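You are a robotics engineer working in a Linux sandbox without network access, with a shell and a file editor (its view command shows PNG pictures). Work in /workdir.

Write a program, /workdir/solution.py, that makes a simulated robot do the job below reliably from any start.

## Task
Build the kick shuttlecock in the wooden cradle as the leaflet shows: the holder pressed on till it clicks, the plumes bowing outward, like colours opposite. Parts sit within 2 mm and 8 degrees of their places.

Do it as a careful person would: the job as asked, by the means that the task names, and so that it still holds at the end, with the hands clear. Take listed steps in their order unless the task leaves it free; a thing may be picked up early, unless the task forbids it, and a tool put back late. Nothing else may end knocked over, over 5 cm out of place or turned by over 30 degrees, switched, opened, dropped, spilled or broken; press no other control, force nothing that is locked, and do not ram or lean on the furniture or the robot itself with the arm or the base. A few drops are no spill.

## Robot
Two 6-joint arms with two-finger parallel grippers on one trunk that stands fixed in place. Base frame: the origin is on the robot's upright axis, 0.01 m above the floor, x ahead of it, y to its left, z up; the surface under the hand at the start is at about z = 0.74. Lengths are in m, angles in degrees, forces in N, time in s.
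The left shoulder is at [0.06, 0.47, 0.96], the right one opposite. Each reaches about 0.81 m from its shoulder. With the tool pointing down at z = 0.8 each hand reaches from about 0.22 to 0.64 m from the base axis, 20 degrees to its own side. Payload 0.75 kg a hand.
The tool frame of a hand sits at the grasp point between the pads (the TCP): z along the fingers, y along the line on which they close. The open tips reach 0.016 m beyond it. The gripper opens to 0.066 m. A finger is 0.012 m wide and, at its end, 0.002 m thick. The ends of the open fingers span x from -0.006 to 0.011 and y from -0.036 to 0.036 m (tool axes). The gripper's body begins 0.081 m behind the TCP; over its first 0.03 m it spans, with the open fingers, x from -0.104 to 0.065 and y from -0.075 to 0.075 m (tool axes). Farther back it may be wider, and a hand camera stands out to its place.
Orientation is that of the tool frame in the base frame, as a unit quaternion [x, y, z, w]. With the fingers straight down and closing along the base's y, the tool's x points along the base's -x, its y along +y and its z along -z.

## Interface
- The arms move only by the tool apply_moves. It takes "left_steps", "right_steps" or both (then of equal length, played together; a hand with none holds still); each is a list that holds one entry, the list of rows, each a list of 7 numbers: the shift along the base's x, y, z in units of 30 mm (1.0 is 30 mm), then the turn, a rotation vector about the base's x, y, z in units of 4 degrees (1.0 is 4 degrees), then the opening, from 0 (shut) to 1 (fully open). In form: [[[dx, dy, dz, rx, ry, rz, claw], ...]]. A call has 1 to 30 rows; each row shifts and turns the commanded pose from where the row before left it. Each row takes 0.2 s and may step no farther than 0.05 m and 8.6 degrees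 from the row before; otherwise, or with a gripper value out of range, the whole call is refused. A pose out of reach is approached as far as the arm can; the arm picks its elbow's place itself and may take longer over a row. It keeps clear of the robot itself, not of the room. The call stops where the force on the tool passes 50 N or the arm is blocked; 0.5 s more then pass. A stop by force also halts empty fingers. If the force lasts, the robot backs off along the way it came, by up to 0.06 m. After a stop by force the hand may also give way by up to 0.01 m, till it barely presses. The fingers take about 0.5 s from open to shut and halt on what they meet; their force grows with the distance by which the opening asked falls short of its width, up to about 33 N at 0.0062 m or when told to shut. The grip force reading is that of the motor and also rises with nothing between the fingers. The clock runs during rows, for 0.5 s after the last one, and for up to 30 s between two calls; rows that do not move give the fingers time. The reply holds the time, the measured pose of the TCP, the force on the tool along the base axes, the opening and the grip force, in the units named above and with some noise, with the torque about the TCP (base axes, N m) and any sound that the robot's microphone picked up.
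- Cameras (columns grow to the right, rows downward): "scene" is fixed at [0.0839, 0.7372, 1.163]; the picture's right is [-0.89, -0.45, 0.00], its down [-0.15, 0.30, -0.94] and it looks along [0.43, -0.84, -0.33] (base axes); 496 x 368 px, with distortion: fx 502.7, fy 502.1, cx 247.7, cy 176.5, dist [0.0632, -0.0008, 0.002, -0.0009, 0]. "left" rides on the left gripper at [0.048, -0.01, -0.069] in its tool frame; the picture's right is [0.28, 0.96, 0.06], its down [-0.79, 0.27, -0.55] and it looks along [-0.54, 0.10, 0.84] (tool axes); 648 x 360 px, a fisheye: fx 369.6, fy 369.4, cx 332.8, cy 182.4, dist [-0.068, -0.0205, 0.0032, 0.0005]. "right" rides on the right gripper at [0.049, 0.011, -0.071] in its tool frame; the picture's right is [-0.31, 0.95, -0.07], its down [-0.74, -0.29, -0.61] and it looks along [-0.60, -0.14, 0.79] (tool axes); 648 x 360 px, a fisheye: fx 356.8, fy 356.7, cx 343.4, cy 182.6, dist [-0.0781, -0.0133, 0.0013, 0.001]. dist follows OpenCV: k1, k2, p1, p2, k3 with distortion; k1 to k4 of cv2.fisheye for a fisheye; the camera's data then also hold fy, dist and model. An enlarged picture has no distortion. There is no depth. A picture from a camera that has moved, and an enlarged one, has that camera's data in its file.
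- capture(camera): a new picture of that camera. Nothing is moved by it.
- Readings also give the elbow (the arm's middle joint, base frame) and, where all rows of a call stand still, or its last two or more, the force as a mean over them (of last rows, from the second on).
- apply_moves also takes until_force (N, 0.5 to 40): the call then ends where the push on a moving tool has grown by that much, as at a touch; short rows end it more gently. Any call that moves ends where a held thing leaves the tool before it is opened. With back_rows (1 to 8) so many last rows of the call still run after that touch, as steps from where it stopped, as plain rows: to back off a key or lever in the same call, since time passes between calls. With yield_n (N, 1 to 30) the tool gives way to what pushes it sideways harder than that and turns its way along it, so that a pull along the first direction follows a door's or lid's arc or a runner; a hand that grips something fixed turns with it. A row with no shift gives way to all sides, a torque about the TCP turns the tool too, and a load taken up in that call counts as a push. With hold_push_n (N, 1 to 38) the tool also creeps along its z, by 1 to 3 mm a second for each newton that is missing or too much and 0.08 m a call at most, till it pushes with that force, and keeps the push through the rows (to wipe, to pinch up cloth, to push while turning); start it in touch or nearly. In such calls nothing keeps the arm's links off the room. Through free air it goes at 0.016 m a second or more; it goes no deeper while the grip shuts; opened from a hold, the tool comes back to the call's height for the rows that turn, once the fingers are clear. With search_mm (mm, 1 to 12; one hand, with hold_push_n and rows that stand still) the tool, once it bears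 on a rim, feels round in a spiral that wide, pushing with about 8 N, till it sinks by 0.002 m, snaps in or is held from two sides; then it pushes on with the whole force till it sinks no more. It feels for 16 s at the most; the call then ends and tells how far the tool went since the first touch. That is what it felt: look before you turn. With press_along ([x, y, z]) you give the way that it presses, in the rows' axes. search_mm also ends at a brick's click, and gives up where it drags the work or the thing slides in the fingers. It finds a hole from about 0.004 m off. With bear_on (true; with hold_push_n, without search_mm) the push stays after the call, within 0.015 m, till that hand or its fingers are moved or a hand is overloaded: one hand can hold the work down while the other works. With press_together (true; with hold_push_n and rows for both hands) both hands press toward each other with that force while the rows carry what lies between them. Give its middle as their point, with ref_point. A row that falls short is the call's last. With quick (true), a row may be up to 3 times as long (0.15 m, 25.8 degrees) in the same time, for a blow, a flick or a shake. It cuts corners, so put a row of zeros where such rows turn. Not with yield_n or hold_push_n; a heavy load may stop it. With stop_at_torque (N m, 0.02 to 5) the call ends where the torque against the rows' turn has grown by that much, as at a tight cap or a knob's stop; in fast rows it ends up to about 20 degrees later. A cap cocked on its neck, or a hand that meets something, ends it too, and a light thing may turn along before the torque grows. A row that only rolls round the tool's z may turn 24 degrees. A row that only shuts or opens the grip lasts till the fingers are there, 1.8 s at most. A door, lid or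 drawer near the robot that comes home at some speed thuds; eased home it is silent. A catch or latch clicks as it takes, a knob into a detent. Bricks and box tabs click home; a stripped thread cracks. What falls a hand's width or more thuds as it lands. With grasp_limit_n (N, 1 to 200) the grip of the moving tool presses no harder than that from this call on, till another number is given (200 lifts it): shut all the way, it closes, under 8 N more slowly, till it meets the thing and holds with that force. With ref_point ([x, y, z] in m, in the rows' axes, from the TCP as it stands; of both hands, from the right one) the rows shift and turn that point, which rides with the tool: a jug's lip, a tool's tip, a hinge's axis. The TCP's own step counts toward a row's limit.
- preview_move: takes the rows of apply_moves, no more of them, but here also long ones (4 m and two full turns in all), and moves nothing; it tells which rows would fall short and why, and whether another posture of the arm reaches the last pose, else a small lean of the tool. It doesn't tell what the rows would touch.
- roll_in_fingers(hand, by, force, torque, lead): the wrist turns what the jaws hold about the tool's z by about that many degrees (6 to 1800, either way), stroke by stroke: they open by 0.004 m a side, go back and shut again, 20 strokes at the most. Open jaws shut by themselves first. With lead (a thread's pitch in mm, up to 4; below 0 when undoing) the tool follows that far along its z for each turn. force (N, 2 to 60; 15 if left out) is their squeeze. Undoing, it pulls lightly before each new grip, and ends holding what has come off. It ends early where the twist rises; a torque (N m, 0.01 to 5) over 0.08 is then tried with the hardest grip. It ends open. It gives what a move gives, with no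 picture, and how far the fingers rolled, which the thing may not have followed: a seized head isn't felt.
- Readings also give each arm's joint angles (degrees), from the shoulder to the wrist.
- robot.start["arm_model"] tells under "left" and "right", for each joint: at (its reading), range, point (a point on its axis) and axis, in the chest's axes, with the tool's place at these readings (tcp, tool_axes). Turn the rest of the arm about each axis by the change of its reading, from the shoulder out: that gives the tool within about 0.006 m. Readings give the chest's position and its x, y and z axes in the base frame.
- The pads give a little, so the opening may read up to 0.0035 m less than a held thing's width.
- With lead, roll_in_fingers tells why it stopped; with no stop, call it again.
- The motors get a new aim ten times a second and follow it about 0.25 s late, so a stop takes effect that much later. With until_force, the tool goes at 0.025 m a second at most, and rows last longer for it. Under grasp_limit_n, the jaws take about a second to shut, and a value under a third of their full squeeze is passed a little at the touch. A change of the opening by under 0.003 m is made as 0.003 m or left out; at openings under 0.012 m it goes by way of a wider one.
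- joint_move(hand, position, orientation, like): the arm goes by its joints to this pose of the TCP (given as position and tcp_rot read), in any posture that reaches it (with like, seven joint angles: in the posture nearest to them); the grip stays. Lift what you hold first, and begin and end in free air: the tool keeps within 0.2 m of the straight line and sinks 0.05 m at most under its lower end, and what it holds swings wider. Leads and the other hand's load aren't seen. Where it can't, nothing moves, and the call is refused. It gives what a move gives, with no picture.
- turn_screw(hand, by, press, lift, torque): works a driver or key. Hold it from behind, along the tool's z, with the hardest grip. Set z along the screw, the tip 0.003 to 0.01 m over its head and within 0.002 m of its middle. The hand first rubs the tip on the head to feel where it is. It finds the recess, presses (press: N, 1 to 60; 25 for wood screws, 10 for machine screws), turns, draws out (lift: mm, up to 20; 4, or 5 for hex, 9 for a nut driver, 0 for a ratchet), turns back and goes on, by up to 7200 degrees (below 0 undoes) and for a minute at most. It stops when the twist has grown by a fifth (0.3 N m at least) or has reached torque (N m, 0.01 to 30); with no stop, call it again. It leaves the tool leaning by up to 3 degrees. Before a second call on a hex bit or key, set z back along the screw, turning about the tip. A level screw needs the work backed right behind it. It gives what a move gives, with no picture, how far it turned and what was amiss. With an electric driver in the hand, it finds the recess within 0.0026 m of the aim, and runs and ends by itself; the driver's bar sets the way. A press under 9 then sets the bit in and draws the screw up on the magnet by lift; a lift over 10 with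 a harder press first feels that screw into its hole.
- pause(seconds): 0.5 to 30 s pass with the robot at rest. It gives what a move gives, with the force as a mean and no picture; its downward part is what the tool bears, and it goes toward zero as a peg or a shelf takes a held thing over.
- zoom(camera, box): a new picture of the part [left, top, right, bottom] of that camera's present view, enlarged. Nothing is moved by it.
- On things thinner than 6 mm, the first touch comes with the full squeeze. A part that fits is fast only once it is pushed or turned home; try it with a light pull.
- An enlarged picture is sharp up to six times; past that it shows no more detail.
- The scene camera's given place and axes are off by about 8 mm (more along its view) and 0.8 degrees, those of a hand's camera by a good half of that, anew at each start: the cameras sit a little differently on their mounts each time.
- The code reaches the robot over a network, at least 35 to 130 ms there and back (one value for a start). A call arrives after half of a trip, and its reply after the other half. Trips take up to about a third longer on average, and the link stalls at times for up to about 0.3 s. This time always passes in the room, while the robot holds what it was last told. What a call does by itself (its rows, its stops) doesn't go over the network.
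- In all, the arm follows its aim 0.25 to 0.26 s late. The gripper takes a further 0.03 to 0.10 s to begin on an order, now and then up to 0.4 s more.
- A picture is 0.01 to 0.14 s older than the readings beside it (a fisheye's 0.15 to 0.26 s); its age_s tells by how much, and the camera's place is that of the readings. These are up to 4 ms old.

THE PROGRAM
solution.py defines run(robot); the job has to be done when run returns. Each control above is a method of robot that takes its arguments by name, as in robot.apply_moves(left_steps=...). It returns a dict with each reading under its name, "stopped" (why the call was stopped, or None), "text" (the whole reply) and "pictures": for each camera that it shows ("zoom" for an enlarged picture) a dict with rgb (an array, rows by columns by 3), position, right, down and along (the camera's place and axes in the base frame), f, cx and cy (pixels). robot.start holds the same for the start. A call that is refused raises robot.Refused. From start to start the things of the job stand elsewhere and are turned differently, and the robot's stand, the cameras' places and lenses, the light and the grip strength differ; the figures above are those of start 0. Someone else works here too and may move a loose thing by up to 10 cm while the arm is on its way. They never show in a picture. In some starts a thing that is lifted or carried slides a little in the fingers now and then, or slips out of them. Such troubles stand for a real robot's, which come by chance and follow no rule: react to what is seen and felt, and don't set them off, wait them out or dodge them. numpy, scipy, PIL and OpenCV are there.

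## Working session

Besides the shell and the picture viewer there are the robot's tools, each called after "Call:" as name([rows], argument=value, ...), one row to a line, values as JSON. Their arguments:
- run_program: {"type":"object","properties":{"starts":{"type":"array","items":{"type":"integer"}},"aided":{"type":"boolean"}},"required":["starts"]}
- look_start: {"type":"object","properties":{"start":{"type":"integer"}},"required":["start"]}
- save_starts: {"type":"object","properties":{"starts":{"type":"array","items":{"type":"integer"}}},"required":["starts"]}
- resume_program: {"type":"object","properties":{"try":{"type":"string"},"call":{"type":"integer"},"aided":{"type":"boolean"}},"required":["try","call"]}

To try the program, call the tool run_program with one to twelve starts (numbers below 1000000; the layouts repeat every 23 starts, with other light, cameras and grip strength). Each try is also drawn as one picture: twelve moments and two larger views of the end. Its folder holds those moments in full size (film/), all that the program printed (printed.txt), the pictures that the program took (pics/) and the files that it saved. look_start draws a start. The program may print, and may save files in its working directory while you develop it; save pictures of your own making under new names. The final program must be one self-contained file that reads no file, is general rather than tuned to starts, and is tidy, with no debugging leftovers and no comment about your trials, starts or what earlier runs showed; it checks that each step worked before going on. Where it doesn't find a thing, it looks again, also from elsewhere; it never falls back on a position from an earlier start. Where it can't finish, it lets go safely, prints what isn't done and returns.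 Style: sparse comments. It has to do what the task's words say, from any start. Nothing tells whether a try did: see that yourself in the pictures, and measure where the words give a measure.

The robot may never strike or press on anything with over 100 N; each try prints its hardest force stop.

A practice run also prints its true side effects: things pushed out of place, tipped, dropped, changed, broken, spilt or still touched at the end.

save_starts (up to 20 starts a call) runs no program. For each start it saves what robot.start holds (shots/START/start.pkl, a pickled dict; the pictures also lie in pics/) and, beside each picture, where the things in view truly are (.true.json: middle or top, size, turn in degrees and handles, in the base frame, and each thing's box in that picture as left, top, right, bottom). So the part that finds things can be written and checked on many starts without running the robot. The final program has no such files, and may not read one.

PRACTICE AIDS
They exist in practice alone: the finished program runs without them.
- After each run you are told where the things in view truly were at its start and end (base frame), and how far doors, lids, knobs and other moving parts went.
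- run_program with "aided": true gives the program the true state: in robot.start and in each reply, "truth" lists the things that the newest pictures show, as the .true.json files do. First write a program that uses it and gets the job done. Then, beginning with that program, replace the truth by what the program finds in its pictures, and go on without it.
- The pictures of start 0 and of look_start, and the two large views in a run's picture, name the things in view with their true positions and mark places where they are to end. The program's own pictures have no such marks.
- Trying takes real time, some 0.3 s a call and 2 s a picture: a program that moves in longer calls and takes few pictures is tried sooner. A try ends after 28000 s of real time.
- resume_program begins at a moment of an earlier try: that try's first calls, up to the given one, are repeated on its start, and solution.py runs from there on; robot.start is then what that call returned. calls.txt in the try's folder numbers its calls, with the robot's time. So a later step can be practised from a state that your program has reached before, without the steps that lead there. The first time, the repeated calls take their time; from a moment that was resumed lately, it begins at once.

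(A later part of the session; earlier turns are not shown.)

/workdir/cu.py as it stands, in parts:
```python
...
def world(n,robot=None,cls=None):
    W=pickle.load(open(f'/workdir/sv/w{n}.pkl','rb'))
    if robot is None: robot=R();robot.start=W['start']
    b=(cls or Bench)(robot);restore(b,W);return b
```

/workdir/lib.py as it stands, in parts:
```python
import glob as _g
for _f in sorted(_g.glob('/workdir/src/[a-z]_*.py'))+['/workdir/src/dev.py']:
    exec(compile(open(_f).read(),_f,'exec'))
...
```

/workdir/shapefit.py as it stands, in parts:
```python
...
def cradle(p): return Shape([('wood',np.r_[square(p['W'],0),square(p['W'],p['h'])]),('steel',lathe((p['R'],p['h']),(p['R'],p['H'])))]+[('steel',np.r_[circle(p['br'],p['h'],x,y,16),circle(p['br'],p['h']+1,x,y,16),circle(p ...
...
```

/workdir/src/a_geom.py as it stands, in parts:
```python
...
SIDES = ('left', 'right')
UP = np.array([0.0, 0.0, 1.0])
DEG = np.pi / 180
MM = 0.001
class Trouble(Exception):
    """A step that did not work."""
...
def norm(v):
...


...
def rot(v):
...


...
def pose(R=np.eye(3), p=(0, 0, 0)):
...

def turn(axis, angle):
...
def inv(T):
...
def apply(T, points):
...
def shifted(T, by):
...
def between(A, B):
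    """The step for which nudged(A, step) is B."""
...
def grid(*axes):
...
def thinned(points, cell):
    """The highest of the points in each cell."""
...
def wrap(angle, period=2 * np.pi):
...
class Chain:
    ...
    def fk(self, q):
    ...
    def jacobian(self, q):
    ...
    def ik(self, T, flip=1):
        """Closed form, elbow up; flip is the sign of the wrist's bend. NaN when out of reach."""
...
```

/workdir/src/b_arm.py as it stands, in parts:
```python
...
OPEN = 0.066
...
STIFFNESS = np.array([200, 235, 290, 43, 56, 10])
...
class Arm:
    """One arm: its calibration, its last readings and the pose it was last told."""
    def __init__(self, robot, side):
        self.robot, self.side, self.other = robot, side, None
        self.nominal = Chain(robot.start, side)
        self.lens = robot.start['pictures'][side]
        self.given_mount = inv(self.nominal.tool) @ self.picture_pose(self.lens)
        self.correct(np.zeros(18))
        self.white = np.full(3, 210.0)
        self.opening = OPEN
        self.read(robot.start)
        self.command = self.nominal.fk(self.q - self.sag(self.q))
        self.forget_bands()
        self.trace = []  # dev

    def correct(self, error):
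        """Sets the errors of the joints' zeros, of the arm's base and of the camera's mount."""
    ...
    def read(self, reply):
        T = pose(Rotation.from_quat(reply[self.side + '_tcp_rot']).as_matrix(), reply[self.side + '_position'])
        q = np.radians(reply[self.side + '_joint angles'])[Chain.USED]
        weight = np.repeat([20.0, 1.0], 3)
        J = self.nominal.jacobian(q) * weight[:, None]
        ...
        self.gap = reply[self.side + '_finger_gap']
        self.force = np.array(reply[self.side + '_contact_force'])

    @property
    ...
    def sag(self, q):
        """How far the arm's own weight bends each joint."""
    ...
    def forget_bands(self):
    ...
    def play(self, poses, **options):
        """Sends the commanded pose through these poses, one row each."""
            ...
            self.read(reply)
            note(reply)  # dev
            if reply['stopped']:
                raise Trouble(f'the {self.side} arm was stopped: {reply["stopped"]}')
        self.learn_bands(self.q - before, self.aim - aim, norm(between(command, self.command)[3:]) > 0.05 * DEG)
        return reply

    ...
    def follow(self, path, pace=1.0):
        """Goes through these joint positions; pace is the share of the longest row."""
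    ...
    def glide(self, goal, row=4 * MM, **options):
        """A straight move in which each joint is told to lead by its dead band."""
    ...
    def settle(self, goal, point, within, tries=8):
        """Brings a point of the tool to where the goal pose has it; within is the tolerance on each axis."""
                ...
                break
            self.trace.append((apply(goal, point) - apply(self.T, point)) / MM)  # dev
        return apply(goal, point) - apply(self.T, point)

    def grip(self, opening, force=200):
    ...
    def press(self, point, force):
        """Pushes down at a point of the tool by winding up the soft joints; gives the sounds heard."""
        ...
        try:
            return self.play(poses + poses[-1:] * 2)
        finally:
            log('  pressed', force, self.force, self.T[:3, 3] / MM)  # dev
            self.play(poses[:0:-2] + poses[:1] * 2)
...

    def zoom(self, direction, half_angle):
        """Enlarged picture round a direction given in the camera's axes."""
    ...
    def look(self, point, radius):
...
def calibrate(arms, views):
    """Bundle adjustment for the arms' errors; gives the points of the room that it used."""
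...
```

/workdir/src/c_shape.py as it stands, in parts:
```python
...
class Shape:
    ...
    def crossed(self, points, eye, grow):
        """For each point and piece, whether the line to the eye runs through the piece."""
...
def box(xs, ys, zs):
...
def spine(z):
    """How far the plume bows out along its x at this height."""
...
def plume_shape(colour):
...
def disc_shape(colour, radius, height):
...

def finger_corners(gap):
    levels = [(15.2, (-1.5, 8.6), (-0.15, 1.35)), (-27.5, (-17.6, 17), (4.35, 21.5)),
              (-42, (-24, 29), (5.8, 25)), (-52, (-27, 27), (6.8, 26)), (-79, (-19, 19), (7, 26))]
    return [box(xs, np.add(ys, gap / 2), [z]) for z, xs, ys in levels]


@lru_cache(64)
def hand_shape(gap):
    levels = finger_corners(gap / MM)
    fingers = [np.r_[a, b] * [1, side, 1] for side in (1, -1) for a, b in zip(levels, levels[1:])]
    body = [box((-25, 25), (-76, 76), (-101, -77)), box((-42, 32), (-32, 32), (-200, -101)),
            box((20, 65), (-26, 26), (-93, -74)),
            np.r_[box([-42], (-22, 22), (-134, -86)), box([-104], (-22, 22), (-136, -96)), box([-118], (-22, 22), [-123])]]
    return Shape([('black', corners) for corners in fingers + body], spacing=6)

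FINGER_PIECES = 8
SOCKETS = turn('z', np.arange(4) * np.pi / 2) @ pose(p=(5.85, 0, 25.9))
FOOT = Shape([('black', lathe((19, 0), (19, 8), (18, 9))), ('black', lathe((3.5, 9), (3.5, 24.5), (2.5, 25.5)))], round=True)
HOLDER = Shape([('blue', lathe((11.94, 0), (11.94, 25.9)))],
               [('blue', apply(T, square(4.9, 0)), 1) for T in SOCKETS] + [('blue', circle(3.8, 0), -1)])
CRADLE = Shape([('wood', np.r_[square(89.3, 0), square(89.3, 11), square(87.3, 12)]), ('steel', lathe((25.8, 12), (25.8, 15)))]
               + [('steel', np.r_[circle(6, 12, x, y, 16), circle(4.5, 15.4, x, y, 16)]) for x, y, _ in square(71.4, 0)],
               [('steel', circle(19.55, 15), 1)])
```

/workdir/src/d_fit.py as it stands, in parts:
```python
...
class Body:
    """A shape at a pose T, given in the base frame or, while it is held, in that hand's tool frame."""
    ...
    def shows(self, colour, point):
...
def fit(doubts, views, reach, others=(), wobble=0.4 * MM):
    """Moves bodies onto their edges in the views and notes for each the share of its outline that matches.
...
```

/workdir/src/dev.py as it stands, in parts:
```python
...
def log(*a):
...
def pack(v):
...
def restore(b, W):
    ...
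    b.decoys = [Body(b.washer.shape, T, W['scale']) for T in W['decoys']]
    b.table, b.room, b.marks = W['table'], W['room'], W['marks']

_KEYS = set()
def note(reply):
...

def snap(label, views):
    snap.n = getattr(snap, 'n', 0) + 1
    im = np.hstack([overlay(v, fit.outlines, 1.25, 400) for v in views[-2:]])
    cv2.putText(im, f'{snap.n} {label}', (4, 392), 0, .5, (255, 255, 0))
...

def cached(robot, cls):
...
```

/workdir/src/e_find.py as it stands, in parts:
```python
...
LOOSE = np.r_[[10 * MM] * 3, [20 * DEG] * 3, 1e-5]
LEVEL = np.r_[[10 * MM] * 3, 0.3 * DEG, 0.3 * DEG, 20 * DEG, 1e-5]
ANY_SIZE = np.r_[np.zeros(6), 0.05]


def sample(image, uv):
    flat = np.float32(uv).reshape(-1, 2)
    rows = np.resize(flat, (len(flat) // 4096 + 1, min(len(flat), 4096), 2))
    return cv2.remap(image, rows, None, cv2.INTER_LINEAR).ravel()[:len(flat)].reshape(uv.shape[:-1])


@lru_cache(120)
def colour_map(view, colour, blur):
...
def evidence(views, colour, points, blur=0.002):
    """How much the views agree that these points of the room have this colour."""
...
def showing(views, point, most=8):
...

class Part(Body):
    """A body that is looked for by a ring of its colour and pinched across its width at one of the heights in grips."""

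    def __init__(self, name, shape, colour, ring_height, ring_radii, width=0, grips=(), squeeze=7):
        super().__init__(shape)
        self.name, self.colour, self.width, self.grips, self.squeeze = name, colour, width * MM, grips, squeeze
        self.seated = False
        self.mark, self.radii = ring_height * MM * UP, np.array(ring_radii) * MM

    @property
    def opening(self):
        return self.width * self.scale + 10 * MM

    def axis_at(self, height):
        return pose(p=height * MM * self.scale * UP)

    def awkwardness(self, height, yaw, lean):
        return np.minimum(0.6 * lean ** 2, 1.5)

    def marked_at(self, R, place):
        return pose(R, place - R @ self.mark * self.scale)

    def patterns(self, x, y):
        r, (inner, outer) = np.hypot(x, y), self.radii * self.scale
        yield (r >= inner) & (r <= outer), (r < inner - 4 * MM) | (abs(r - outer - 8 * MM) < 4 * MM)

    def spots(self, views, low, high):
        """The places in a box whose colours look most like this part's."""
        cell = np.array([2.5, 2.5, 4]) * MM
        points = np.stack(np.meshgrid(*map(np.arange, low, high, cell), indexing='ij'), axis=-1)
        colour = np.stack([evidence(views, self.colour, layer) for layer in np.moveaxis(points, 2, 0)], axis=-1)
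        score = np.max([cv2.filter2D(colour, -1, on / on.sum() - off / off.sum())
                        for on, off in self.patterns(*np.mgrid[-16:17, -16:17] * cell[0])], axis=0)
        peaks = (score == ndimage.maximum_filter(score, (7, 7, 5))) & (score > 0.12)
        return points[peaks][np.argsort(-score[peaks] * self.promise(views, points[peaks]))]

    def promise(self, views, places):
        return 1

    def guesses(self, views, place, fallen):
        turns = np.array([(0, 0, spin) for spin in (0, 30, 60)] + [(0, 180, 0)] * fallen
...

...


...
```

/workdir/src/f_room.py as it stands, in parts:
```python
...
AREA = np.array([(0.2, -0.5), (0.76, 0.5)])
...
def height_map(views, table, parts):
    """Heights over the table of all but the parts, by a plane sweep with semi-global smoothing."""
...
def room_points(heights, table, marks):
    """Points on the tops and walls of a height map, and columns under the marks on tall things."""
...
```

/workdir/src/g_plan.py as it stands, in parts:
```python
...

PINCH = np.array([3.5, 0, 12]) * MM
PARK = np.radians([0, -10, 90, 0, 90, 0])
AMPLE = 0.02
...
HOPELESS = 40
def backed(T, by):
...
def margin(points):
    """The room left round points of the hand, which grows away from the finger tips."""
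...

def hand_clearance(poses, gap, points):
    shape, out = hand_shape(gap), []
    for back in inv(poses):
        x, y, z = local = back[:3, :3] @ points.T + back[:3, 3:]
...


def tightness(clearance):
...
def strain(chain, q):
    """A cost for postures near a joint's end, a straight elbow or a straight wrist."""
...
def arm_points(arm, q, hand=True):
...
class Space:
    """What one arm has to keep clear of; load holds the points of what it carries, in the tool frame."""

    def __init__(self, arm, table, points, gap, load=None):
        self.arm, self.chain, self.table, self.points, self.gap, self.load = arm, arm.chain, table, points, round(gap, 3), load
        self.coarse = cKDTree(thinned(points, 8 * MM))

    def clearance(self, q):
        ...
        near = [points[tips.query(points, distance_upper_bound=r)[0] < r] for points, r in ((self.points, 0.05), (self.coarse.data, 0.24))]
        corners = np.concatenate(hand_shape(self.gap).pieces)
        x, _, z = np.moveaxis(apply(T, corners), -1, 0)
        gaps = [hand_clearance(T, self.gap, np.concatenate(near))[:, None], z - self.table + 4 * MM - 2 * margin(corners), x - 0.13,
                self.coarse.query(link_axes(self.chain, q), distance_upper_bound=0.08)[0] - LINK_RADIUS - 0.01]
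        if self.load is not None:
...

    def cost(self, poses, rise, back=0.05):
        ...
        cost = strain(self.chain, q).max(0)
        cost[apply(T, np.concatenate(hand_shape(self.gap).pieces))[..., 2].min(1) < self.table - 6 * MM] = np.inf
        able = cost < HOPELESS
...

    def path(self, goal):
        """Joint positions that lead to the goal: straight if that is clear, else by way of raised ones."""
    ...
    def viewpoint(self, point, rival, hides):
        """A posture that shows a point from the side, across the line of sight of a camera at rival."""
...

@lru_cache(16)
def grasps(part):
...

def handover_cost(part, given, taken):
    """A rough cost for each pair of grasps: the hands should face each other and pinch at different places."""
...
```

```bash
cd /workdir; cp -r src old/src_031 2>/dev/null; python - <<'E'
import re
def sub(f,a,b,n=1):
    s=open(f).read(); assert a in s,(f,a); open(f,'w').write(s.replace(a,b) if n==0 else s.replace(a,b,n))
f='src/b_arm.py'
sub(f,"""        self.force = np.array(reply[self.side + '_contact_force'])
""","""        self.wrench = np.r_[reply[self.side + '_contact_force'], reply[self.side + '_torque']]
""")
sub(f,"""            note(reply)  # dev
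            if reply['stopped']:
                raise Trouble(f'the {self.side} arm was stopped: {reply["stopped"]}')
""","""            note(reply, self)  # dev
            if reply['stopped']:
                lead = -self.wrench @ self.nominal.jacobian(self.q) / STIFFNESS
                self.command = self.nominal.fk(self.q - self.sag(self.q) + lead)
                self.forget_bands()
                raise Trouble(f'the {self.side} arm was stopped: {reply["stopped"]}')
""")
sub(f,"log('  pressed', force, self.force, self.T[:3, 3] / MM)","log('  pressed', force, self.wrench[:3], self.T[:3, 3] / MM)")
sub(f,"        self.trace = []  # dev\n","")
sub(f,"            self.trace.append((apply(goal, point) - apply(self.T, point)) / MM)  # dev\n","")
sub(f,"            return self.play(poses + poses[-1:] * 2)\n","            return str(self.play(poses + poses[-1:] * 2).get('heard'))\n")

f='src/c_shape.py'
sub(f,'''def finger_corners(gap):
    levels = [(15.2, (-1.5, 8.6), (-0.15, 1.35)), (-27.5, (-17.6, 17), (4.35, 21.5)),
              (-42, (-24, 29), (5.8, 25)), (-52, (-27, 27), (6.8, 26)), (-79, (-19, 19), (7, 26))]
    return [box(xs, np.add(ys, gap / 2), [z]) for z, xs, ys in levels]


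@lru_cache(64)
def hand_shape(gap):
    levels = finger_corners(gap / MM)
''','''@lru_cache(64)
def hand_shape(gap, stroke=0):
    """A hand in its tool frame; with a stroke, all the room that its fingers take as they shut by so much."""
    levels = [(15.2, (-1.5, 8.6), (-0.15, 1.35)), (-27.5, (-17.6, 17), (4.35, 21.5)),
              (-42, (-24, 29), (5.8, 25)), (-52, (-27, 27), (6.8, 26)), (-79, (-19, 19), (7, 26))]
    levels = [box(xs, np.array([gap - stroke, gap]) / MM / 2 + ys, [z]) for z, xs, ys in levels]
''')

f='src/e_find.py'
s=open(f).read()
i=s.index('class Part(Body):')
s=s[:i]+'''class Part(Body):
    """A body that is looked for by a ring of its colour and pinched across its width at one of the heights in grips.

    It enters its seat at the height entry, is lowered to the height rest and, if need be, pressed with these forces.
    """
    width, grips, squeeze = 0, (), 200
    entry, rest, forces = 0, 0, ()
    seat = base = None

    def __init__(self, name, shape, colour, ring_height, ring_radii):
        super().__init__(shape)
        self.name, self.colour = name, colour
        self.mark, self.radii = ring_height * MM * UP, np.array(ring_radii) * MM

    @property
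    def mm(self):
        return MM * self.scale

    @property
    def opening(self):
        return round(self.width * self.mm + STROKE, 3)

    def axis_at(self, height):
        return pose(p=height * self.mm * UP)

    def awkwardness(self, height, yaw, lean):
        return np.minimum(0.6 * lean ** 2, 1.5)

    def settled(self, yaw):
        """The yaw to which a pinch at this yaw turns the part."""
        return yaw

    def slips(self):
        """Poses in the hand that the part may have slipped to, the likeliest first."""
        pivots = turn('y', np.array([0, 15, -15, 30, -30, 50, -50, 75, -75]) * DEG)
        return pose(p=PINCH) @ pivots @ pose(p=-PINCH) @ self.T

    def upright(self, T):
        return T

    def marked_at(self, R, place):
        return pose(R, place - R @ self.mark * self.scale)

    def patterns(self, x, y):
        r, (inner, outer) = np.hypot(x, y), self.radii * self.scale
        yield (r >= inner) & (r <= outer), (r < inner - 4 * MM) | (abs(r - outer - 8 * MM) < 4 * MM)

    def spots(self, views, low, high):
        """The places in a box whose colours look most like this part's."""
        cell = np.array([2.5, 2.5, 4]) * MM
        points = np.stack(np.meshgrid(*map(np.arange, low, high, cell), indexing='ij'), axis=-1)
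        colour = np.stack([evidence(views, self.colour, layer) for layer in np.moveaxis(points, 2, 0)], axis=-1)
        score = np.max([cv2.filter2D(colour, -1, on / on.sum() - off / off.sum())
                        for on, off in self.patterns(*np.mgrid[-16:17, -16:17] * cell[0])], axis=0)
        peaks = (score == ndimage.maximum_filter(score, (7, 7, 5))) & (score > 0.12)
        return points[peaks][np.argsort(-score[peaks] * self.promise(views, points[peaks]))]

    def promise(self, views, places):
        return 1

    def guesses(self, views, place, fallen):
        turns = np.array([(0, 0, spin) for spin in (0, 30, 60)] + [(0, 180, 0)]
                         + [(yaw, tilt, 0) for yaw in range(0, 360, 40) for tilt in (40, 90, 135)] * fallen)
        return self.marked_at(Rotation.from_euler('ZYZ', turns, degrees=True).as_matrix(), place)

    def search(self, views, low, high, others=(), count=1, fallen=False, doubt=0):
        """Bodies like this one in a box, each with its match to the views, the best first."""
        found, tried = [], 0
        for place in self.spots(views, low, high):
            sure, near = [b for b in found if b.match > SURE], showing(views, place)
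            if len(sure) >= count or tried == 10:
                break
            if len(near) < 2 or any(b.shows(self.colour, place) for b in sure + list(others)):
                continue
            tried += 1
            for T in self.guesses(near, place, fallen):
                body = Body(self.shape, T, self.scale)
                fit({body: freedom(T) + doubt}, near, 5 * MM, others)
                rivals = [b for b in found if b.shows(self.colour, apply(body.T, self.mark * body.scale))]
                if all(b.match < body.match for b in rivals):
                    found = [b for b in found if b not in rivals] + [body]
        log(self.name, np.sort([b.match for b in found])[::-1])  # dev
        return sorted([b for b in found if b.match > FAIR], key=lambda b: -b.match)


class Foot(Part):
    width, grips, squeeze, squash = 7, (18.5,), 2, 0.8 * MM
    entry, forces = 3, (22, 32, 42)

    def __init__(self):
        super().__init__('rubber foot', FOOT, 'black', 7, (0, 17))


class Disc(Part):
    squeeze, rest = 7, 6

    def __init__(self, name, colour, radius, height, level):
        super().__init__(name, disc_shape(colour, radius, height), colour, height, (4, radius - 0.7))
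        self.width, self.grips, self.entry, self.level = 2 * radius, (height / 2,), PIN_TOP - level, level

    def upright(self, T):
        return T if T[2, 2] > 0 else T @ pose(p=self.mark * self.scale) @ turn('x', np.pi)


class Holder(Part):
    width, grips, level = 23.9, (17,), 17
    entry, forces = PIN_TOP - level, (16, 24, 33, 42)

    def __init__(self):
        super().__init__('feather holder', HOLDER, 'blue', 14, (0, 11))


class Plume(Part):
    """Pinched by its plug, its shaft or the faces of its vane."""
    width, grips = 2.8, (11, 29, 48, 93, 107, 120)
    entry, forces = 17, (3, 6, 10, 15, 22)

    def __init__(self, vane):
        super().__init__(vane + ' plume', plume_shape(vane), 'white', 25, (0, 0))
        self.vane = vane

    def axis_at(self, height):
        slope = np.arctan((spine(height + 4) - spine(height - 4)) / 8)
        return pose(rot([0, slope, 0]), np.array([spine(height), 0, height]) * self.mm)

    def awkwardness(self, height, yaw, lean):
        on_shaft = abs(height - 29) / 100 + np.exp((abs(np.cos(lean)) - 0.75) / 0.1) + 2.5 * (yaw - self.settled(yaw)) ** 2
        on_vane = height / 80 + 40 * np.cos(yaw) ** 2
        return np.where(height < 58, on_shaft, on_vane)

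    def settled(self, yaw):
        return yaw - wrap(yaw, np.pi / 2)

    def slips(self):
        axis = self.axis_at(apply(inv(self.T), PINCH)[2] / self.mm)
        rolls = axis @ turn('z', np.array([0, 15, -15, 30, -30, 45, -45, 65, -65]) * DEG) @ inv(axis)
        return (super().slips()[:5, None] @ rolls).reshape(-1, 4, 4)

'''+s[s.index("    def patterns(self, x, y):\n        for angle"):]
s=s.replace('''ANY_SIZE = np.r_[np.zeros(6), 0.05]
''','''ANY_SIZE = np.r_[np.zeros(6), 0.05]
FAIR, SURE = 0.4, 0.65
PINCH = np.array([3.5, 0, 12]) * MM
STROKE = 0.01


def freedom(T):
    return LEVEL if abs(T[2, 2]) > 0.9999 else LOOSE
''')
open(f,'w').write(s)
sub('src/c_shape.py','FINGER_PIECES = 8\n','FINGER_PIECES = 8\nPIN_TOP = 25.5\n')
sub('src/c_shape.py','(2.5, 25.5)','(2.5, PIN_TOP)')

f='src/g_plan.py'
sub(f,"PINCH = np.array([3.5, 0, 12]) * MM\n","")
sub(f,"""def hand_clearance(poses, gap, points):
    shape, out = hand_shape(gap), []
""","""def hand_clearance(poses, shape, points):
    out = []
""")
sub(f,"""    def __init__(self, arm, table, points, gap, load=None):
        self.arm, self.chain, self.table, self.points, self.gap, self.load = arm, arm.chain, table, points, round(gap, 3), load
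        self.coarse = cKDTree(thinned(points, 8 * MM))
""","""    def __init__(self, arm, table, points, hand, load=None):
        self.arm, self.chain, self.table, self.points, self.hand, self.load = arm, arm.chain, table, points, hand, load
        self.coarse, self.corners = cKDTree(thinned(points, 8 * MM)), np.concatenate(hand.pieces)
""")
sub(f,"""        corners = np.concatenate(hand_shape(self.gap).pieces)
        x, _, z = np.moveaxis(apply(T, corners), -1, 0)
        gaps = [hand_clearance(T, self.gap, np.concatenate(near))[:, None], z - self.table + 4 * MM - 2 * margin(corners), x - 0.13,
""","""        x, _, z = np.moveaxis(apply(T, self.corners), -1, 0)
        gaps = [hand_clearance(T, self.hand, np.concatenate(near))[:, None], x - 0.13,
                z - self.table + 4 * MM - 2 * margin(self.corners),
""")
sub(f,"apply(T, np.concatenate(hand_shape(self.gap).pieces))","apply(T, self.corners)")
s=open(f).read()
i,j=s.index('@lru_cache(16)'),s.index('def handover_cost')
s=s[:i]+'''class Grasps:
    """Tool poses in a part's frame that pinch it: first as the fingers meet it, held after it has turned in them."""

    def __init__(self, part):
        height, yaw, lean = grid(part.grips, np.arange(0, 360, 15) * DEG, np.arange(-180, 180, 10) * DEG)
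        axes, tools = np.array([part.axis_at(h) for h in height]), turn('y', np.pi + lean) @ pose(p=-PINCH)
        first, held = axes @ turn('z', yaw) @ tools, axes @ turn('z', part.settled(yaw)) @ tools
        cost = part.awkwardness(height, yaw, lean)
        able = cost < 3
        skin = thinned(part.shape.skin * part.scale, 3 * MM)
        for G in (first, held):
            able[able] = hand_clearance(G[able], hand_shape(part.opening - 4 * MM), skin) > 0
        steady = able & (abs(yaw - part.settled(yaw)) < DEG)
        self.first, self.first_cost, self.held, self.held_cost = first[able], cost[able], first[steady], cost[steady]
        self.becomes = cdist(held[able].reshape(-1, 16), self.held.reshape(-1, 16)).argmin(1)


grasps = lru_cache(16)(Grasps)


'''+s[j:]
open(f,'w').write(s)
E
cat > src/h_job.py <<'E'


# ---------------------------------------------------------------- the bench

SURVEY = np.radians([
    (15, -5, 110, -10, 70, -70), (15, 5, 110, -35, 35, -50), (15, 40, 40, 30, 115, -25), (15, 25, 75, -10, 110, -10),
    (60, 45, 40, -40, 80, -10), (50, 0, 115, 40, 40, -5), (20, 15, 90, 20, 90, 10), (15, 5, 100, 10, 100, 20),
    (15, 5, 105, 35, 45, 25), (60, 15, 80, -15, 100, 30), (35, 35, 50, 10, 60, 105), (70, 30, 60, -40, 95, 145)])


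class Bench:
    """The arms, the parts and the room round them."""

    def __init__(self, robot):
        self.arms = {side: Arm(robot, side) for side in SIDES}
        self.arms['left'].other, self.arms['right'].other = self.arms['right'], self.arms['left']
        self.cradle, self.foot, self.holder = Part('cradle', CRADLE, 'steel', 15, (20, 26)), Foot(), Holder()
        self.washer = Disc('steel washer', 'steel', 13.76, 2, 9)
        self.red, self.yellow = Disc('red disc', 'red', 17.65, 3, 11), Disc('yellow disc', 'yellow', 17.65, 3, 14)
        self.plumes = [Plume(vane) for vane in ('pink', 'pink', 'green', 'green')]
        self.parts = [self.cradle, self.foot, self.holder, self.red, self.yellow, *self.plumes, self.washer]
        self.decoys, self.marks, self.table, self.room = [], None, 0.745, np.zeros((0, 3))
        self.rng = np.random.default_rng(0)

    def known(self):
        return [p for p in self.parts if p.T is not None] + self.decoys

    def loose(self):
        return [p for p in self.parts[1:] if p.T is not None and p.seat is None and not p.hand]

    def where(self, part):
        return self.arms[part.hand].T @ part.T if part.hand else part.T

    def skin(self, part):
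        return apply(self.where(part), part.shape.skin * part.scale)

    def survey(self):
        """Looks over the work area with both hands, each time from other places, and maps what is there."""
        views = []
        for arm in self.arms.values():
            self.go(arm.other, PARK)
            arm.grip(OPEN)
            postures = SURVEY + (self.marks is not None) * self.rng.normal(0, [5, 2, 2, 6, 5, 10], SURVEY.shape) * DEG
            for q in postures[self.space(arm).clearance(postures) > 0.9 * AMPLE]:
                if strain(arm.chain, q) < HOPELESS:
                    self.go(arm, q)
                    views.append(arm.zoom(np.array([0, -0.1, 1]), 0.6))
        if self.marks is None:
            self.marks = calibrate(list(self.arms.values()), views)
        keep_views(self, views)  # dev
        for part in self.loose():
            fit({part: freedom(part.T)}, showing(views, part.T[:3, 3]), 2 * MM, self.known())
            if part.match < SURE:
                part.T = None
        self.recognise(views)
        self.room = room_points(height_map(views, self.table, [p for p in self.parts if p.T is not None]), self.table, self.marks)
        colour_map.cache_clear()

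    def recognise(self, views):
        """Looks in these views for each part whose place is not known."""
        first = self.cradle.T is None
        low, high = np.r_[AREA[0], self.table - 0.012], np.r_[AREA[1], self.table + 0.055]
        for part in self.parts:
            twins = [p for p in self.parts if p.name == part.name and p.T is None]
            if part in twins[:1]:
                count = len(twins) + (2 - len(self.decoys[:2])) * (part is self.washer)
                found = part.search(views, low, high, self.known(), count, not first, ANY_SIZE * first)
                for twin, body in zip(twins, self.washers(found) if part is self.washer else found):
                    twin.T, twin.scale, twin.match = part.upright(body.T), body.scale, body.match
            if self.cradle.T is None:
                raise Trouble('the cradle is not to be seen')
        if first:
            known = [p for p in self.parts if p.T is not None]
            scale = np.median([p.scale for p in known])
            for part in self.parts:
                part.scale = scale
            for part in known:
                fit({part: freedom(part.T)}, showing(views, part.T[:3, 3]), 2 * MM, known)
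            yaw = np.arctan2(self.cradle.T[1, 0], self.cradle.T[0, 0])
            self.cradle.T = self.cradle.T @ turn('z', wrap(yaw, np.pi / 2) - yaw)
            self.table = self.cradle.T[2, 3]

    def washers(self, found):
        """The washer lies beside the coloured discs; steel discs that lie beside each other belong to another kit."""
        def beside(body, others):
            return sum(norm(o.T[:3, 3] - body.T[:3, 3]) < 0.082 for o in others if o is not body and o.T is not None)

        steel = [b for b in found if b.match > SURE] + self.decoys
        merit = {b: b.match - 0.55 + beside(b, (self.red, self.yellow)) / 5 - beside(b, steel) / 2 for b in found}
        best = [b for b in sorted(found, key=merit.get) if merit[b] > 0 and b.match > 0.5][-1:]
        self.decoys = [b for b in steel if b not in best]
        return best

    def space(self, arm, part=None, beside=None):
        """The room of an arm as things stand or, given a part, for pinching that; beside stands for the other arm."""
        points, load = [self.room], None
        for body in self.known():
            if body is not part and body.hand == arm.side:
                load = apply(body.T, thinned(body.shape.skin * body.scale, 5 * MM))
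            elif body is not part:
                points.append(self.skin(body))
        if beside is not None or not part:
            points.append(arm_points(arm.other, arm.other.q) if beside is None else beside)
        hand = hand_shape(part.opening, STROKE) if part else hand_shape(round(arm.gap, 3))
        return Space(arm, self.table, np.concatenate(points), hand, load)

    def go(self, arm, q):
        if np.isnan(q).any():
            raise Trouble(f'a pose is out of the {arm.side} arm\'s reach')
        if np.abs(q - arm.q).max() > 2 * DEG:
            arm.follow(self.space(arm).path(q), 0.7)

    def watch(self, arm, point, poses, rival):
        """Puts the other hand's camera where it sees a point beside this arm, also when that is at these poses."""
        postures = [arm.q, *(arm.chain.ik(T) for T in poses)]
        postures = [q for q in postures if not np.isnan(q).any()]
        screens = [Body(hand_shape(round(arm.gap, 3)), arm.chain.fk(q)) for q in postures]
        screens += [p for p in self.plumes if p.seat is not None]
        room = cKDTree(self.room)

        def hides(marks, eye):
            hidden = room.query(np.linspace(marks, eye, 40), distance_upper_bound=4 * MM)[0].min(0) < 1
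            for body in screens:
                local = apply(inv(body.T), np.r_[marks, [eye]]) / body.scale
                hidden |= body.shape.crossed(local[:-1], local[-1], MM).any(1)
            return hidden

        arm.other.grip(OPEN)
        space = self.space(arm.other, beside=np.concatenate([arm_points(arm, q) for q in postures]))
        self.go(arm.other, space.viewpoint(point, rival, hides))


# ---------------------------------------------------------------- handling the parts

HOVER = 0.036
HELD = np.r_[[3 * MM] * 3, [6 * DEG] * 3, 1e-5]
FIRM = np.r_[[0.5 * MM] * 3, [1 * DEG] * 3, 1e-5]
SPIN = turn('z', np.arange(0, 360, 15) * DEG)


class Lost(Trouble):
    def __init__(self, part):
        super().__init__(f'the {part.name} is not where it was')
        self.part = part


class Handler(Bench):
    def prospects(self, part, seats):
        """For each arm and grasp, the cost of getting the part from there into one of the seats."""
        G, awkward = grasps(part).held, grasps(part).held_cost
        handover = handover_cost(part, G, G)
        best = direct = {arm: awkward + self.space(arm, part).cost(seats[:, None] @ G, HOVER).min(0) for arm in self.arms.values()}
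        for _ in range(3):
            best = {arm: np.minimum(direct[arm], awkward + (handover + best[arm.other]).min(1)) for arm in direct}
        log('  direct', np.array([d.min() for d in direct.values()]))  # dev
        return best

    def best_pick(self, part, prospects):
        """The cost, arm and grasp of the best way to pick a part up."""
        g, options = grasps(part), []
        for arm, onward in prospects.items():
            cost = g.first_cost + (onward - g.held_cost)[g.becomes] + self.space(arm, part).cost(part.T @ g.first, 0.04)
            options.append((cost.min(), arm, g.first[cost.argmin()]))
        return min(options, key=lambda option: option[0])

    def close_on(self, arm, part, grasp):
        """From a little way off, brings the open fingers round a part by sight and shuts them."""
        body, views = Body(part.shape, self.where(part), part.scale), []
        others = [p for p in self.known() if p is not part]
        tips = np.concatenate(hand_shape(part.opening).pieces)
        for reach, back, within in ((5, 16, 1.5), (2, 5, 1), (1, 0, 0.6), (1, 0, 0.8)):
            views.append(arm.look(apply(body.T, part.shape.middle), part.shape.radius + 12 * MM))
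            fit({body: freedom(self.where(part)) / 5}, views, reach * MM, others)
            log('  close', part.name, body.match, between(self.where(part), body.T) / MD, snap('close', views[-1:]))  # dev
            if body.match < FAIR:
                raise Lost(part)
            goal = backed(shifted(body.T, -views[-1].shift) @ grasp, back * MM)
            goal = shifted(goal, max(self.table + 0.2 * MM - apply(goal, tips)[:, 2].min(), 0) * UP)
            arm.settle(goal, PINCH, within * MM, 5)
        part.T, part.hand = inv(arm.T) @ shifted(body.T, -views[-1].shift), arm.side
        arm.grip(0, part.squeeze)

    def refit(self, part, views, reach, wobble, also=()):
        """Fits a part to the views, if need be from the poses that it may have slipped to in the hand."""
        tries = []
        for T in part.slips() if part.hand else [part.T]:
            part.T = T
            fit({part: HELD, **{p: FIRM / 100 for p in also}}, views, 5 * MM if tries else reach, self.known(), wobble)
            tries.append((part.match + 0.05 * (not tries), part.T))
            if tries[-1][0] > SURE:
                break
        part.T = max(tries, key=lambda t: t[0])[1]
        fit({part: HELD, **{p: FIRM if p is self.holder else FIRM / 100 for p in also}}, views, 1.5 * MM, self.known(), wobble)
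        log('  refit', part.name, part.match, len(tries), np.ravel([v.shift / MM for v in views]).round(1), snap(part.name, views))  # dev
        if part.match < FAIR:
            raise Lost(part)

    def check_hold(self, part):
        arm = self.arms[part.hand]
        before = part.T  # dev
        self.refit(part, [arm.look(apply(self.where(part), part.shape.middle), part.shape.radius + 12 * MM)], 5 * MM, 0.01 * MM)
        log('  hold', arm.gap / MM, between(before, part.T) / MD, 'pinch', apply(inv(part.T), PINCH) / MM)  # dev
        if part.shape.gaps(apply(inv(part.T), PINCH) / part.scale).min() > 8 * MM:
            raise Lost(part)

    def pick(self, part, cost, arm, grasp):
        log('pick', part.name, arm.side, cost, apply(grasp, PINCH) / MM, (part.T @ grasp)[:3, 2], arm.chain.ik(part.T @ grasp) / DEG)  # dev
        if cost > HOPELESS:
            raise Trouble(f'no hand can take the {part.name} to its place')
        self.go(arm.other, PARK)
        arm.grip(part.opening)
        self.go(arm, arm.chain.ik(backed(part.T @ grasp, 0.05)))
        self.close_on(arm, part, grasp)
        arm.glide(shifted(arm.T, 0.035 * UP))
        self.check_hold(part)

    def takings(self, part, onward):
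        """The cost of each grasp for the other hand while this one holds the part."""
        G, hand = grasps(part).held, hand_shape(part.opening)
        cost = onward + handover_cost(part, inv(part.T)[None], G)[0]
        likely, rest = np.split(np.argsort(cost), [120])
        cost[rest], relative = np.inf, part.T @ G[likely]
        cost[likely] += tightness(np.minimum(*(hand_clearance(T, hand, hand.points) for T in (relative, inv(relative)))))
        return cost

    def meeting(self, part, grasp):
        """A posture for the holding arm in which the other can take the part with this grasp, or None."""
        giver = self.arms[part.hand]
        places = self.rng.uniform((0.32, -0.1, 0.1), (0.5, 0.2, 0.25), (6000, 3)) + self.table * UP
        given = pose(Rotation.random(6000, self.rng).as_matrix(), places)
        q, p = (arm.chain.ik(np.array([T, backed(T, 0.05)])) for arm, T in ((giver, given), (giver.other, given @ part.T @ grasp)))
        cost = strain(giver.chain, q).max(0) + strain(giver.other.chain, p).max(0) + 3 * (places[:, 2] - self.table)
        for k in np.argsort(cost)[:np.sum(cost < HOPELESS)][:150]:
            if self.space(giver, beside=arm_points(giver.other, p[0, k], False)).clearance(q[:, k]).min() > 0.9 * AMPLE:
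                if self.space(giver.other, part, arm_points(giver, q[0, k], False)).clearance(p[:, k]).min() > 0.9 * AMPLE:
                    log('handover', cost[k], q[0, k] / DEG, p[0, k] / DEG, places[k], apply(grasp, PINCH) / MM)  # dev
                    return q[0, k]
        raise Trouble(f'there is no room to hand the {part.name} over')

    def hand_over(self, part, grasp):
        giver, posture = self.arms[part.hand], self.meeting(part, grasp)
        taker = giver.other
        self.go(taker, PARK)
        taker.grip(part.opening)
        self.go(giver, posture)
        self.check_hold(part)
        self.go(taker, taker.chain.ik(backed(self.where(part) @ grasp, 0.05)))
        self.close_on(taker, part, grasp)
        self.let_go(giver, part)
        self.check_hold(part)

    def let_go(self, arm, part):
        if part.hand == arm.side:
            part.T, part.hand = self.where(part), None
        arm.grip(part.opening)
        arm.glide(backed(arm.T, 0.045))

    def regrasp(self, part, seats, prospects):
        """Hands a part to and fro until it can go into one of the seats; gives that seat's number."""
        for _ in range(5):
            arm = self.arms[part.hand]
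            direct = self.space(arm, part).cost(seats @ inv(part.T), HOVER)
            taken = self.takings(part, prospects[arm.other])
            log('  direct or taken', direct.min(), taken.min())  # dev
            if direct.min() < min(taken.min() + 0.5, HOPELESS):
                return direct.argmin()
            if taken.min() < HOPELESS:
                self.hand_over(part, grasps(part).held[taken.argmin()])
        raise Trouble(f'no grasp gets the {part.name} into its place')


# ---------------------------------------------------------------- the job

class Job(Handler):
    def measure(self, part, base, seat, reach, earlier=()):
        """Fits a part and the stack to a picture from each hand; gives its offset from the seat, and the pictures."""
        middle = (self.where(part)[:3, 3] + apply(base.T, seat[:3, 3])) / 2 + min(part.shape.middle[2], 0.03) * UP
        views = [arm.look(middle, min(part.shape.radius + 0.03, 0.065)) for arm in self.arms.values()]
        stack = [self.cradle] + [p for p in (self.foot, self.yellow, self.holder) if p.seat is not None and p is not part]
        self.refit(part, [*earlier, *views], reach, 1.5 * MM, stack)
        miss = between(seat, inv(base.T) @ self.where(part))
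        log('    off', miss / MD, *([self.arms[part.hand].wrench[:3], apply(inv(part.T), PINCH) / MM] if part.hand else []))  # dev
        return miss, {view.side: view for view in views}

    def insert(self, part, base, seat):
        """Lowers a held part into its seat on a base while the other hand watches."""
        arm, entry, rest = self.arms[part.hand], part.entry * part.mm, part.rest * part.mm
        mouth, grasp = apply(base.T, seat[:3, 3] + entry * UP), part.T

        def goal(height):
            if norm(between(grasp, part.T)[3:]) > 15 * DEG:
                raise Trouble(f'the {part.name} has turned in the fingers')
            return base.T @ shifted(seat, height * UP) @ inv(part.T)

        def new_view(rival, earlier=()):
            self.watch(arm, mouth, [goal(rest), backed(goal(rest), 0.045), goal(entry)], rival)
            return self.measure(part, base, seat, 5 * MM, earlier)[1][arm.other.side]

        def step(height, within, tries, earlier=()):
            arm.settle(goal(height), part.T[:3, 3], np.array(within) * MM, tries)
            return self.measure(part, base, seat, 1.5 * MM, earlier)

        hover = shifted(goal(HOVER), base.T[:3, :2] @ (2.5 * seat[:2, 3]))
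        if self.space(arm).clearance(arm.chain.ik(hover)[None])[0] < 5 * MM:
            self.go(arm.other, PARK)
        self.go(arm, arm.chain.ik(hover))
        new_view(apply(goal(entry), arm.mount[:3, 3]))
        log('insert', part.name, arm.side, arm.q / DEG, arm.other.q / DEG)  # dev
        for _ in range(4):
            side = step(entry + 8 * MM, (2, 2, 3), 4)[1][arm.other.side]
            new_view(side.T[:3, 3], [side])
            if any(norm(step(entry + 2.5 * MM, (0.45, 0.45, 1), 6, [side])[0][:2]) < 0.6 * MM for _ in range(4)):
                miss = step(max(entry - 4 * MM, rest), (1, 1, 1.5), 1)[0]
                if norm(miss[:2]) < 1.5 * MM and (miss[2] < entry - MM or part is self.foot):
                    break
        else:
            raise Trouble(f'the {part.name} does not go in')
        if part is not self.holder:
            miss = step(rest, (2, 2, 1), 2)[0]
        if part.forces:
            self.press_home(part, base, seat)

    def press_home(self, part, base, seat):
        arm = self.arms[part.hand]
        for force in part.forces:
            arm.grip(0)
            heard = arm.press(part.T[:3, 3], force)
            arm.grip(0, part.squeeze)
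            flush = self.measure(part, base, seat, 3 * MM)[0][2] < 0.6 * MM
            if 'snap' in heard or flush and part is not self.holder:
                return
        if not flush:
            raise Trouble(f'the {part.name} does not go home')

    def seats(self, part):
        """What a part goes on, and its free seats there."""
        if part is self.foot:
            return self.cradle, shifted(SPIN, 12 * part.mm * UP)
        if part not in self.plumes:
            return self.foot, shifted(SPIN[::6 if part is self.holder else 1], part.level * part.mm * UP)
        seats = pose(SOCKETS[:, :3, :3], (SOCKETS[:, :3, 3] - part.entry * UP) * part.mm)[part.vane == 'pink'::2]
        taken = [p.seat for p in self.plumes if p.seat is not None]
        return self.holder, np.array([T for T in seats if not any(np.allclose(T, other) for other in taken)])

    def mount(self, choices):
        """Puts one of these like parts in its place."""
        base, seats = self.seats(choices[0])
        part = max(choices, key=lambda p: bool(p.hand))
        prospects = self.prospects(part, base.T @ seats)
        if not part.hand:
            picks = {p: self.best_pick(p, prospects) for p in choices}
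            part = min(picks, key=lambda p: picks[p][0])
            self.pick(part, *picks[part])
        seat = seats[self.regrasp(part, base.T @ seats, prospects)]
        checkpoint(self, 'held ' + part.name)  # dev
        self.insert(part, base, seat)
        self.let_go(self.arms[part.hand], part)
        part.T = base.T @ seat
        miss = self.measure(part, base, seat, 2 * MM)[0]
        log('placed', part.name, miss / MD)  # dev
        if norm(miss[:3]) > 2 * MM or norm(miss[3:]) > 7 * DEG:
            raise Trouble(f'the {part.name} is not in its place')
        part.base, part.seat = base, seat
        if part.shape.round:
            part.T = base.T @ pose(p=seat[:3, 3] + miss[:3] * [1, 1, 0])
E
python - <<'E'
s=open('/workdir/src/dev.py').read()
i,j=s.index('_KEYS = set()'),s.index('def snap(')
s=s[:i]+'''MD = np.repeat([MM, DEG], 3)
def note(reply, arm):
    if reply['stopped'] or reply.get('heard'): log('  NOTE', reply['time'], reply['stopped'], reply.get('heard'))
    with open('leads.txt', 'a') as f: print(*np.r_[arm.lead, -arm.wrench @ arm.nominal.jacobian(arm.q) / STIFFNESS].round(5), file=f)

class Counting:
    def __init__(self, robot): self._r, self.n = robot, 0; self.start = robot.start; self.Refused = robot.Refused
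    def __getattr__(self, k):
        def call(**kw):
            r = getattr(self._r, k)(**kw); self.n += 1; self.last = r; return r
        return call

def checkpoint(job, label):
    robot = job.arms['left'].robot
    if not isinstance(robot, Counting): return
    idx = {id(p): i for i, p in enumerate(job.parts)}
    S = dict(n=robot.n, start=robot.start, table=job.table, room=job.room, marks=job.marks, decoys=[(d.T, d.scale) for d in job.decoys],
             parts=[dict(T=p.T, scale=p.scale, hand=p.hand, seat=p.seat, base=idx.get(id(p.base))) for p in job.parts],
             arms={s: {k: getattr(a, k) for k in ('error', 'white', 'opening', 'command', 'band', 'doubt', 'q', 'gap', 'wrench')} for s, a in job.arms.items()})
    pickle.dump(S, open(f'ck{robot.n}.pkl', 'wb')); log('CHECKPOINT', robot.n, label)

def load_checkpoint(path, robot):
    S = pickle.load(open(path, 'rb')); robot.start, robot.n = S['start'], S['n']; job = Job(robot)
    job.table, job.room, job.marks = S['table'], S['room'], S['marks']
    job.decoys = [Body(job.washer.shape, *d) for d in S['decoys']]
    for p, d in zip(job.parts, S['parts']): p.__dict__.update(d); p.base = None if d['base'] is None else job.parts[d['base']]
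    for s, d in S['arms'].items(): job.arms[s].__dict__.update(d); job.arms[s].correct(d['error'])
    return job

def keep_views(job, views):
    keep_views.n = getattr(keep_views, 'n', 0) + 1
    pickle.dump([pack(v) for v in views], open(f'views{keep_views.n}.pkl', 'wb')); checkpoint(job, f'survey {keep_views.n} of {len(views)} views')

def dev_job(robot, cache=True):
    import os
    robot = Counting(robot)
    if robot.start['time'] > 0: return load_checkpoint(open('/workdir/resume.txt').read().strip(), robot)
    n = int(os.getcwd().split('start')[-1])
    return cached(robot, Job) if cache and os.path.exists(f'/workdir/sv/w{n}.pkl') else Job(robot)

'''+s[j:]
s=s.replace("    b.table, b.room, b.marks = W['table'], W['room'], W['marks']\n","    b.table, b.room, b.marks = W['table'], W['room'], W['marks']\n    b.cradle.T = b.cradle.T @ turn('z', -np.round(np.arctan2(b.cradle.T[1, 0], b.cradle.T[0, 0]) / (np.pi / 2)) * np.pi / 2)\n").replace("views[-2:]","views[-3:]")
open('/workdir/src/dev.py','w').write(s)
E
sed -i 's/(cls or Bench)/(cls or Job)/' cu.py
cat > exp/e4.py <<'E'
def run(robot):
    import traceback
    b=dev_job(robot)
    try:
      for name in ('rubber foot','steel washer','red disc','yellow disc','feather holder','pink plume','pink plume','green plume','green plume'):
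        todo=[p for p in b.parts if p.name==name and p.seat is None]
        if todo: b.mount(todo);checkpoint(b,'done '+name)
    except Exception: log(traceback.format_exc()[-600:])
E
cat > t20.py <<'E'
exec(open('cu.py').read())
LOGFILE='/tmp/t20.log'
for n in sys.argv[1:]:
    b=world(n);o=[];t=time.time()
    for name in ('rubber foot','steel washer','red disc','yellow disc','feather holder','pink plume','pink plume','green plume','green plume'):
        todo=[p for p in b.parts if p.name==name and p.seat is None]
        base,seats=b.seats(todo[0]);pr=b.prospects(todo[0],base.T@seats);pk={p:b.best_pick(p,pr) for p in todo};p=min(pk,key=lambda p:pk[p][0])
        o.append(f'{p.name[:3]} {pk[p][1].side[0]} {pk[p][0]:.1f}({min(x.min() for x in pr.values()):.1f})');p.seat=seats[-1 if p in b.plumes else 0];p.T=base.T@p.seat
    print(n,f'{time.time()-t:.0f}s',' | '.join(o),flush=True)
print([len(grasps(p).held) for p in b.parts[1:]])
E
export OMP_NUM_THREADS=1; python t20.py 0 1 2 3 4 5 6 7 8 9 > /tmp/a.txt 2>&1 & python t20.py 10 12 13 14 15 16 17 18 19 > /tmp/b.txt 2>&1; wait; cat /tmp/a.txt /tmp/b.txt; ./build.sh exp/e4.py
```

```text
0 12s rub r 0.3(0.2) | ste r 8.4(5.4) | red r 3.6(2.5) | yel l 4.4(2.4) | fea r 0.4(0.3) | pin r 1.5(0.3) | pin r 7.5(0.8) | gre l 3.4(1.2) | gre r 8.3(1.9)
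1 16s rub r 0.2(0.1) | ste r 5.7(4.7) | red r 2.7(2.1) | yel r 3.2(2.2) | fea r 0.2(0.2) | pin r 0.7(0.4) | pin l 2.1(0.9) | gre r 4.4(1.2) | gre r 6.4(1.4)
2 16s rub l 0.8(0.2) | ste l 6.6(5.5) | red l 3.2(2.5) | yel l 3.1(2.3) | fea l 0.5(0.3) | pin l 0.8(0.4) | pin r 3.4(0.6) | gre r 3.5(1.2) | gre r 6.6(1.5)
3 13s rub l 1.3(0.2) | ste l 5.5(5.2) | red l 3.2(2.4) | yel l 2.7(2.4) | fea l 0.3(0.2) | pin r 1.1(0.3) | pin l 1.6(0.6) | gre r 10.1(1.4) | gre l inf(3.5)
4 15s rub l 0.5(0.1) | ste r 6.8(4.6) | red r 4.6(2.0) | yel r 3.1(2.4) | fea r 0.5(0.2) | pin r 1.0(0.4) | pin r 5.2(0.6) | gre l 3.4(1.4) | gre l 6.5(1.4)
5 15s rub l 1.3(0.2) | ste l 5.6(5.3) | red l 2.7(2.4) | yel l 2.7(2.4) | fea l 0.4(0.3) | pin l 0.9(0.3) | pin l 1.5(0.5) | gre r 2.7(1.3) | gre l 267937.1(2.1)
6 10s rub l 0.4(0.3) | ste l 6.1(5.7) | red l 3.2(2.8) | yel l 3.0(2.7) | fea l 0.4(0.3) | pin r 1.5(0.4) | pin l 6.1(0.5) | gre l 4.3(1.4) | gre r 6.5(1.8)
7 12s rub r 0.6(0.2) | ste r 8.1(5.1) | red l 5.3(2.4) | yel r 3.3(2.2) | fea r 0.3(0.2) | pin r 0.9(0.4) | pin r 7.2(1.0) | gre r 3.6(1.2) | gre l 6.3(1.7)
8 12s rub l 0.2(0.1) | ste l 5.0(4.8) | red l 2.4(2.2) | yel l 2.7(2.5) | fea l 0.3(0.2) | pin l 2.3(0.3) | pin r 4.3(0.5) | gre r 3.5(1.2) | gre l 8.4(2.0)
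9 15s rub l 0.4(0.3) | ste l 6.3(5.8) | red l 3.2(2.8) | yel l 3.0(2.6) | fea l 0.5(0.3) | pin l 3.2(0.4) | pin r 6.0(0.6) | gre r 3.4(1.2) | gre r 6.2(2.4)
[384, 864, 864, 864, 402, 402, 402, 402, 864]
10 13s rub l 0.5(0.4) | ste l 6.6(6.2) | red l 3.3(2.9) | yel l 3.2(2.7) | fea r 0.6(0.4) | pin r 0.8(0.5) | pin r 1.7(0.6) | gre r 5.5(1.4) | gre r 21.9(1.7)
12 12s rub r 0.1(0.1) | ste r 6.6(4.6) | red r 3.2(2.0) | yel r 4.3(2.3) | fea r 0.3(0.2) | pin r 0.7(0.3) | pin r 3.4(0.8) | gre r 2.5(1.3) | gre r 5.8(1.5)
13 16s rub l 1.8(0.2) | ste l 6.1(5.7) | red l 3.0(2.6) | yel l 2.9(2.4) | fea l 0.4(0.3) | pin l 0.6(0.3) | pin l 1.7(0.6) | gre r 4.1(1.2) | gre l 14.4(2.0)
14 12s rub r 0.6(0.2) | ste l 9.2(5.3) | red r 4.1(2.5) | yel l 5.1(2.5) | fea r 0.4(0.3) | pin r 0.6(0.3) | pin r 5.0(0.9) | gre l 3.7(1.2) | gre r 7.4(1.8)
15 11s rub r 0.1(0.0) | ste r 4.9(4.6) | red r 3.3(1.9) | yel r 2.4(2.3) | fea r 0.7(0.1) | pin r 0.9(0.3) | pin r 2.4(0.8) | gre r 2.3(1.4) | gre r 5.9(1.5)
16 12s rub r 0.1(0.1) | ste r 6.7(4.6) | red r 4.4(2.0) | yel r 3.3(2.4) | fea r 0.2(0.2) | pin r 0.8(0.3) | pin r 3.4(0.9) | gre r 3.2(1.2) | gre l 5.0(1.5)
17 12s rub r 1.5(0.1) | ste r 5.3(4.6) | red r 3.0(2.0) | yel r 2.4(2.2) | fea r 0.2(0.2) | pin r 0.8(0.3) | pin r 4.2(0.8) | gre r 3.7(1.3) | gre r 8.4(1.5)
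18 13s rub l 0.2(0.1) | ste l 4.8(4.6) | red l 2.4(2.1) | yel l 2.4(2.2) | fea l 0.2(0.2) | pin l 1.6(0.3) | pin l 2.5(0.6) | gre r 4.1(1.2) | gre l 6.8(1.4)
19 16s rub r 0.5(0.1) | ste r 6.0(4.6) | red r 3.7(2.1) | yel r 2.6(2.1) | fea r 0.3(0.2) | pin r 0.8(0.4) | pin r 2.8(1.0) | gre r 2.0(1.2) | gre r 7.6(1.5)
[384, 864, 864, 864, 402, 402, 402, 402, 864]
```

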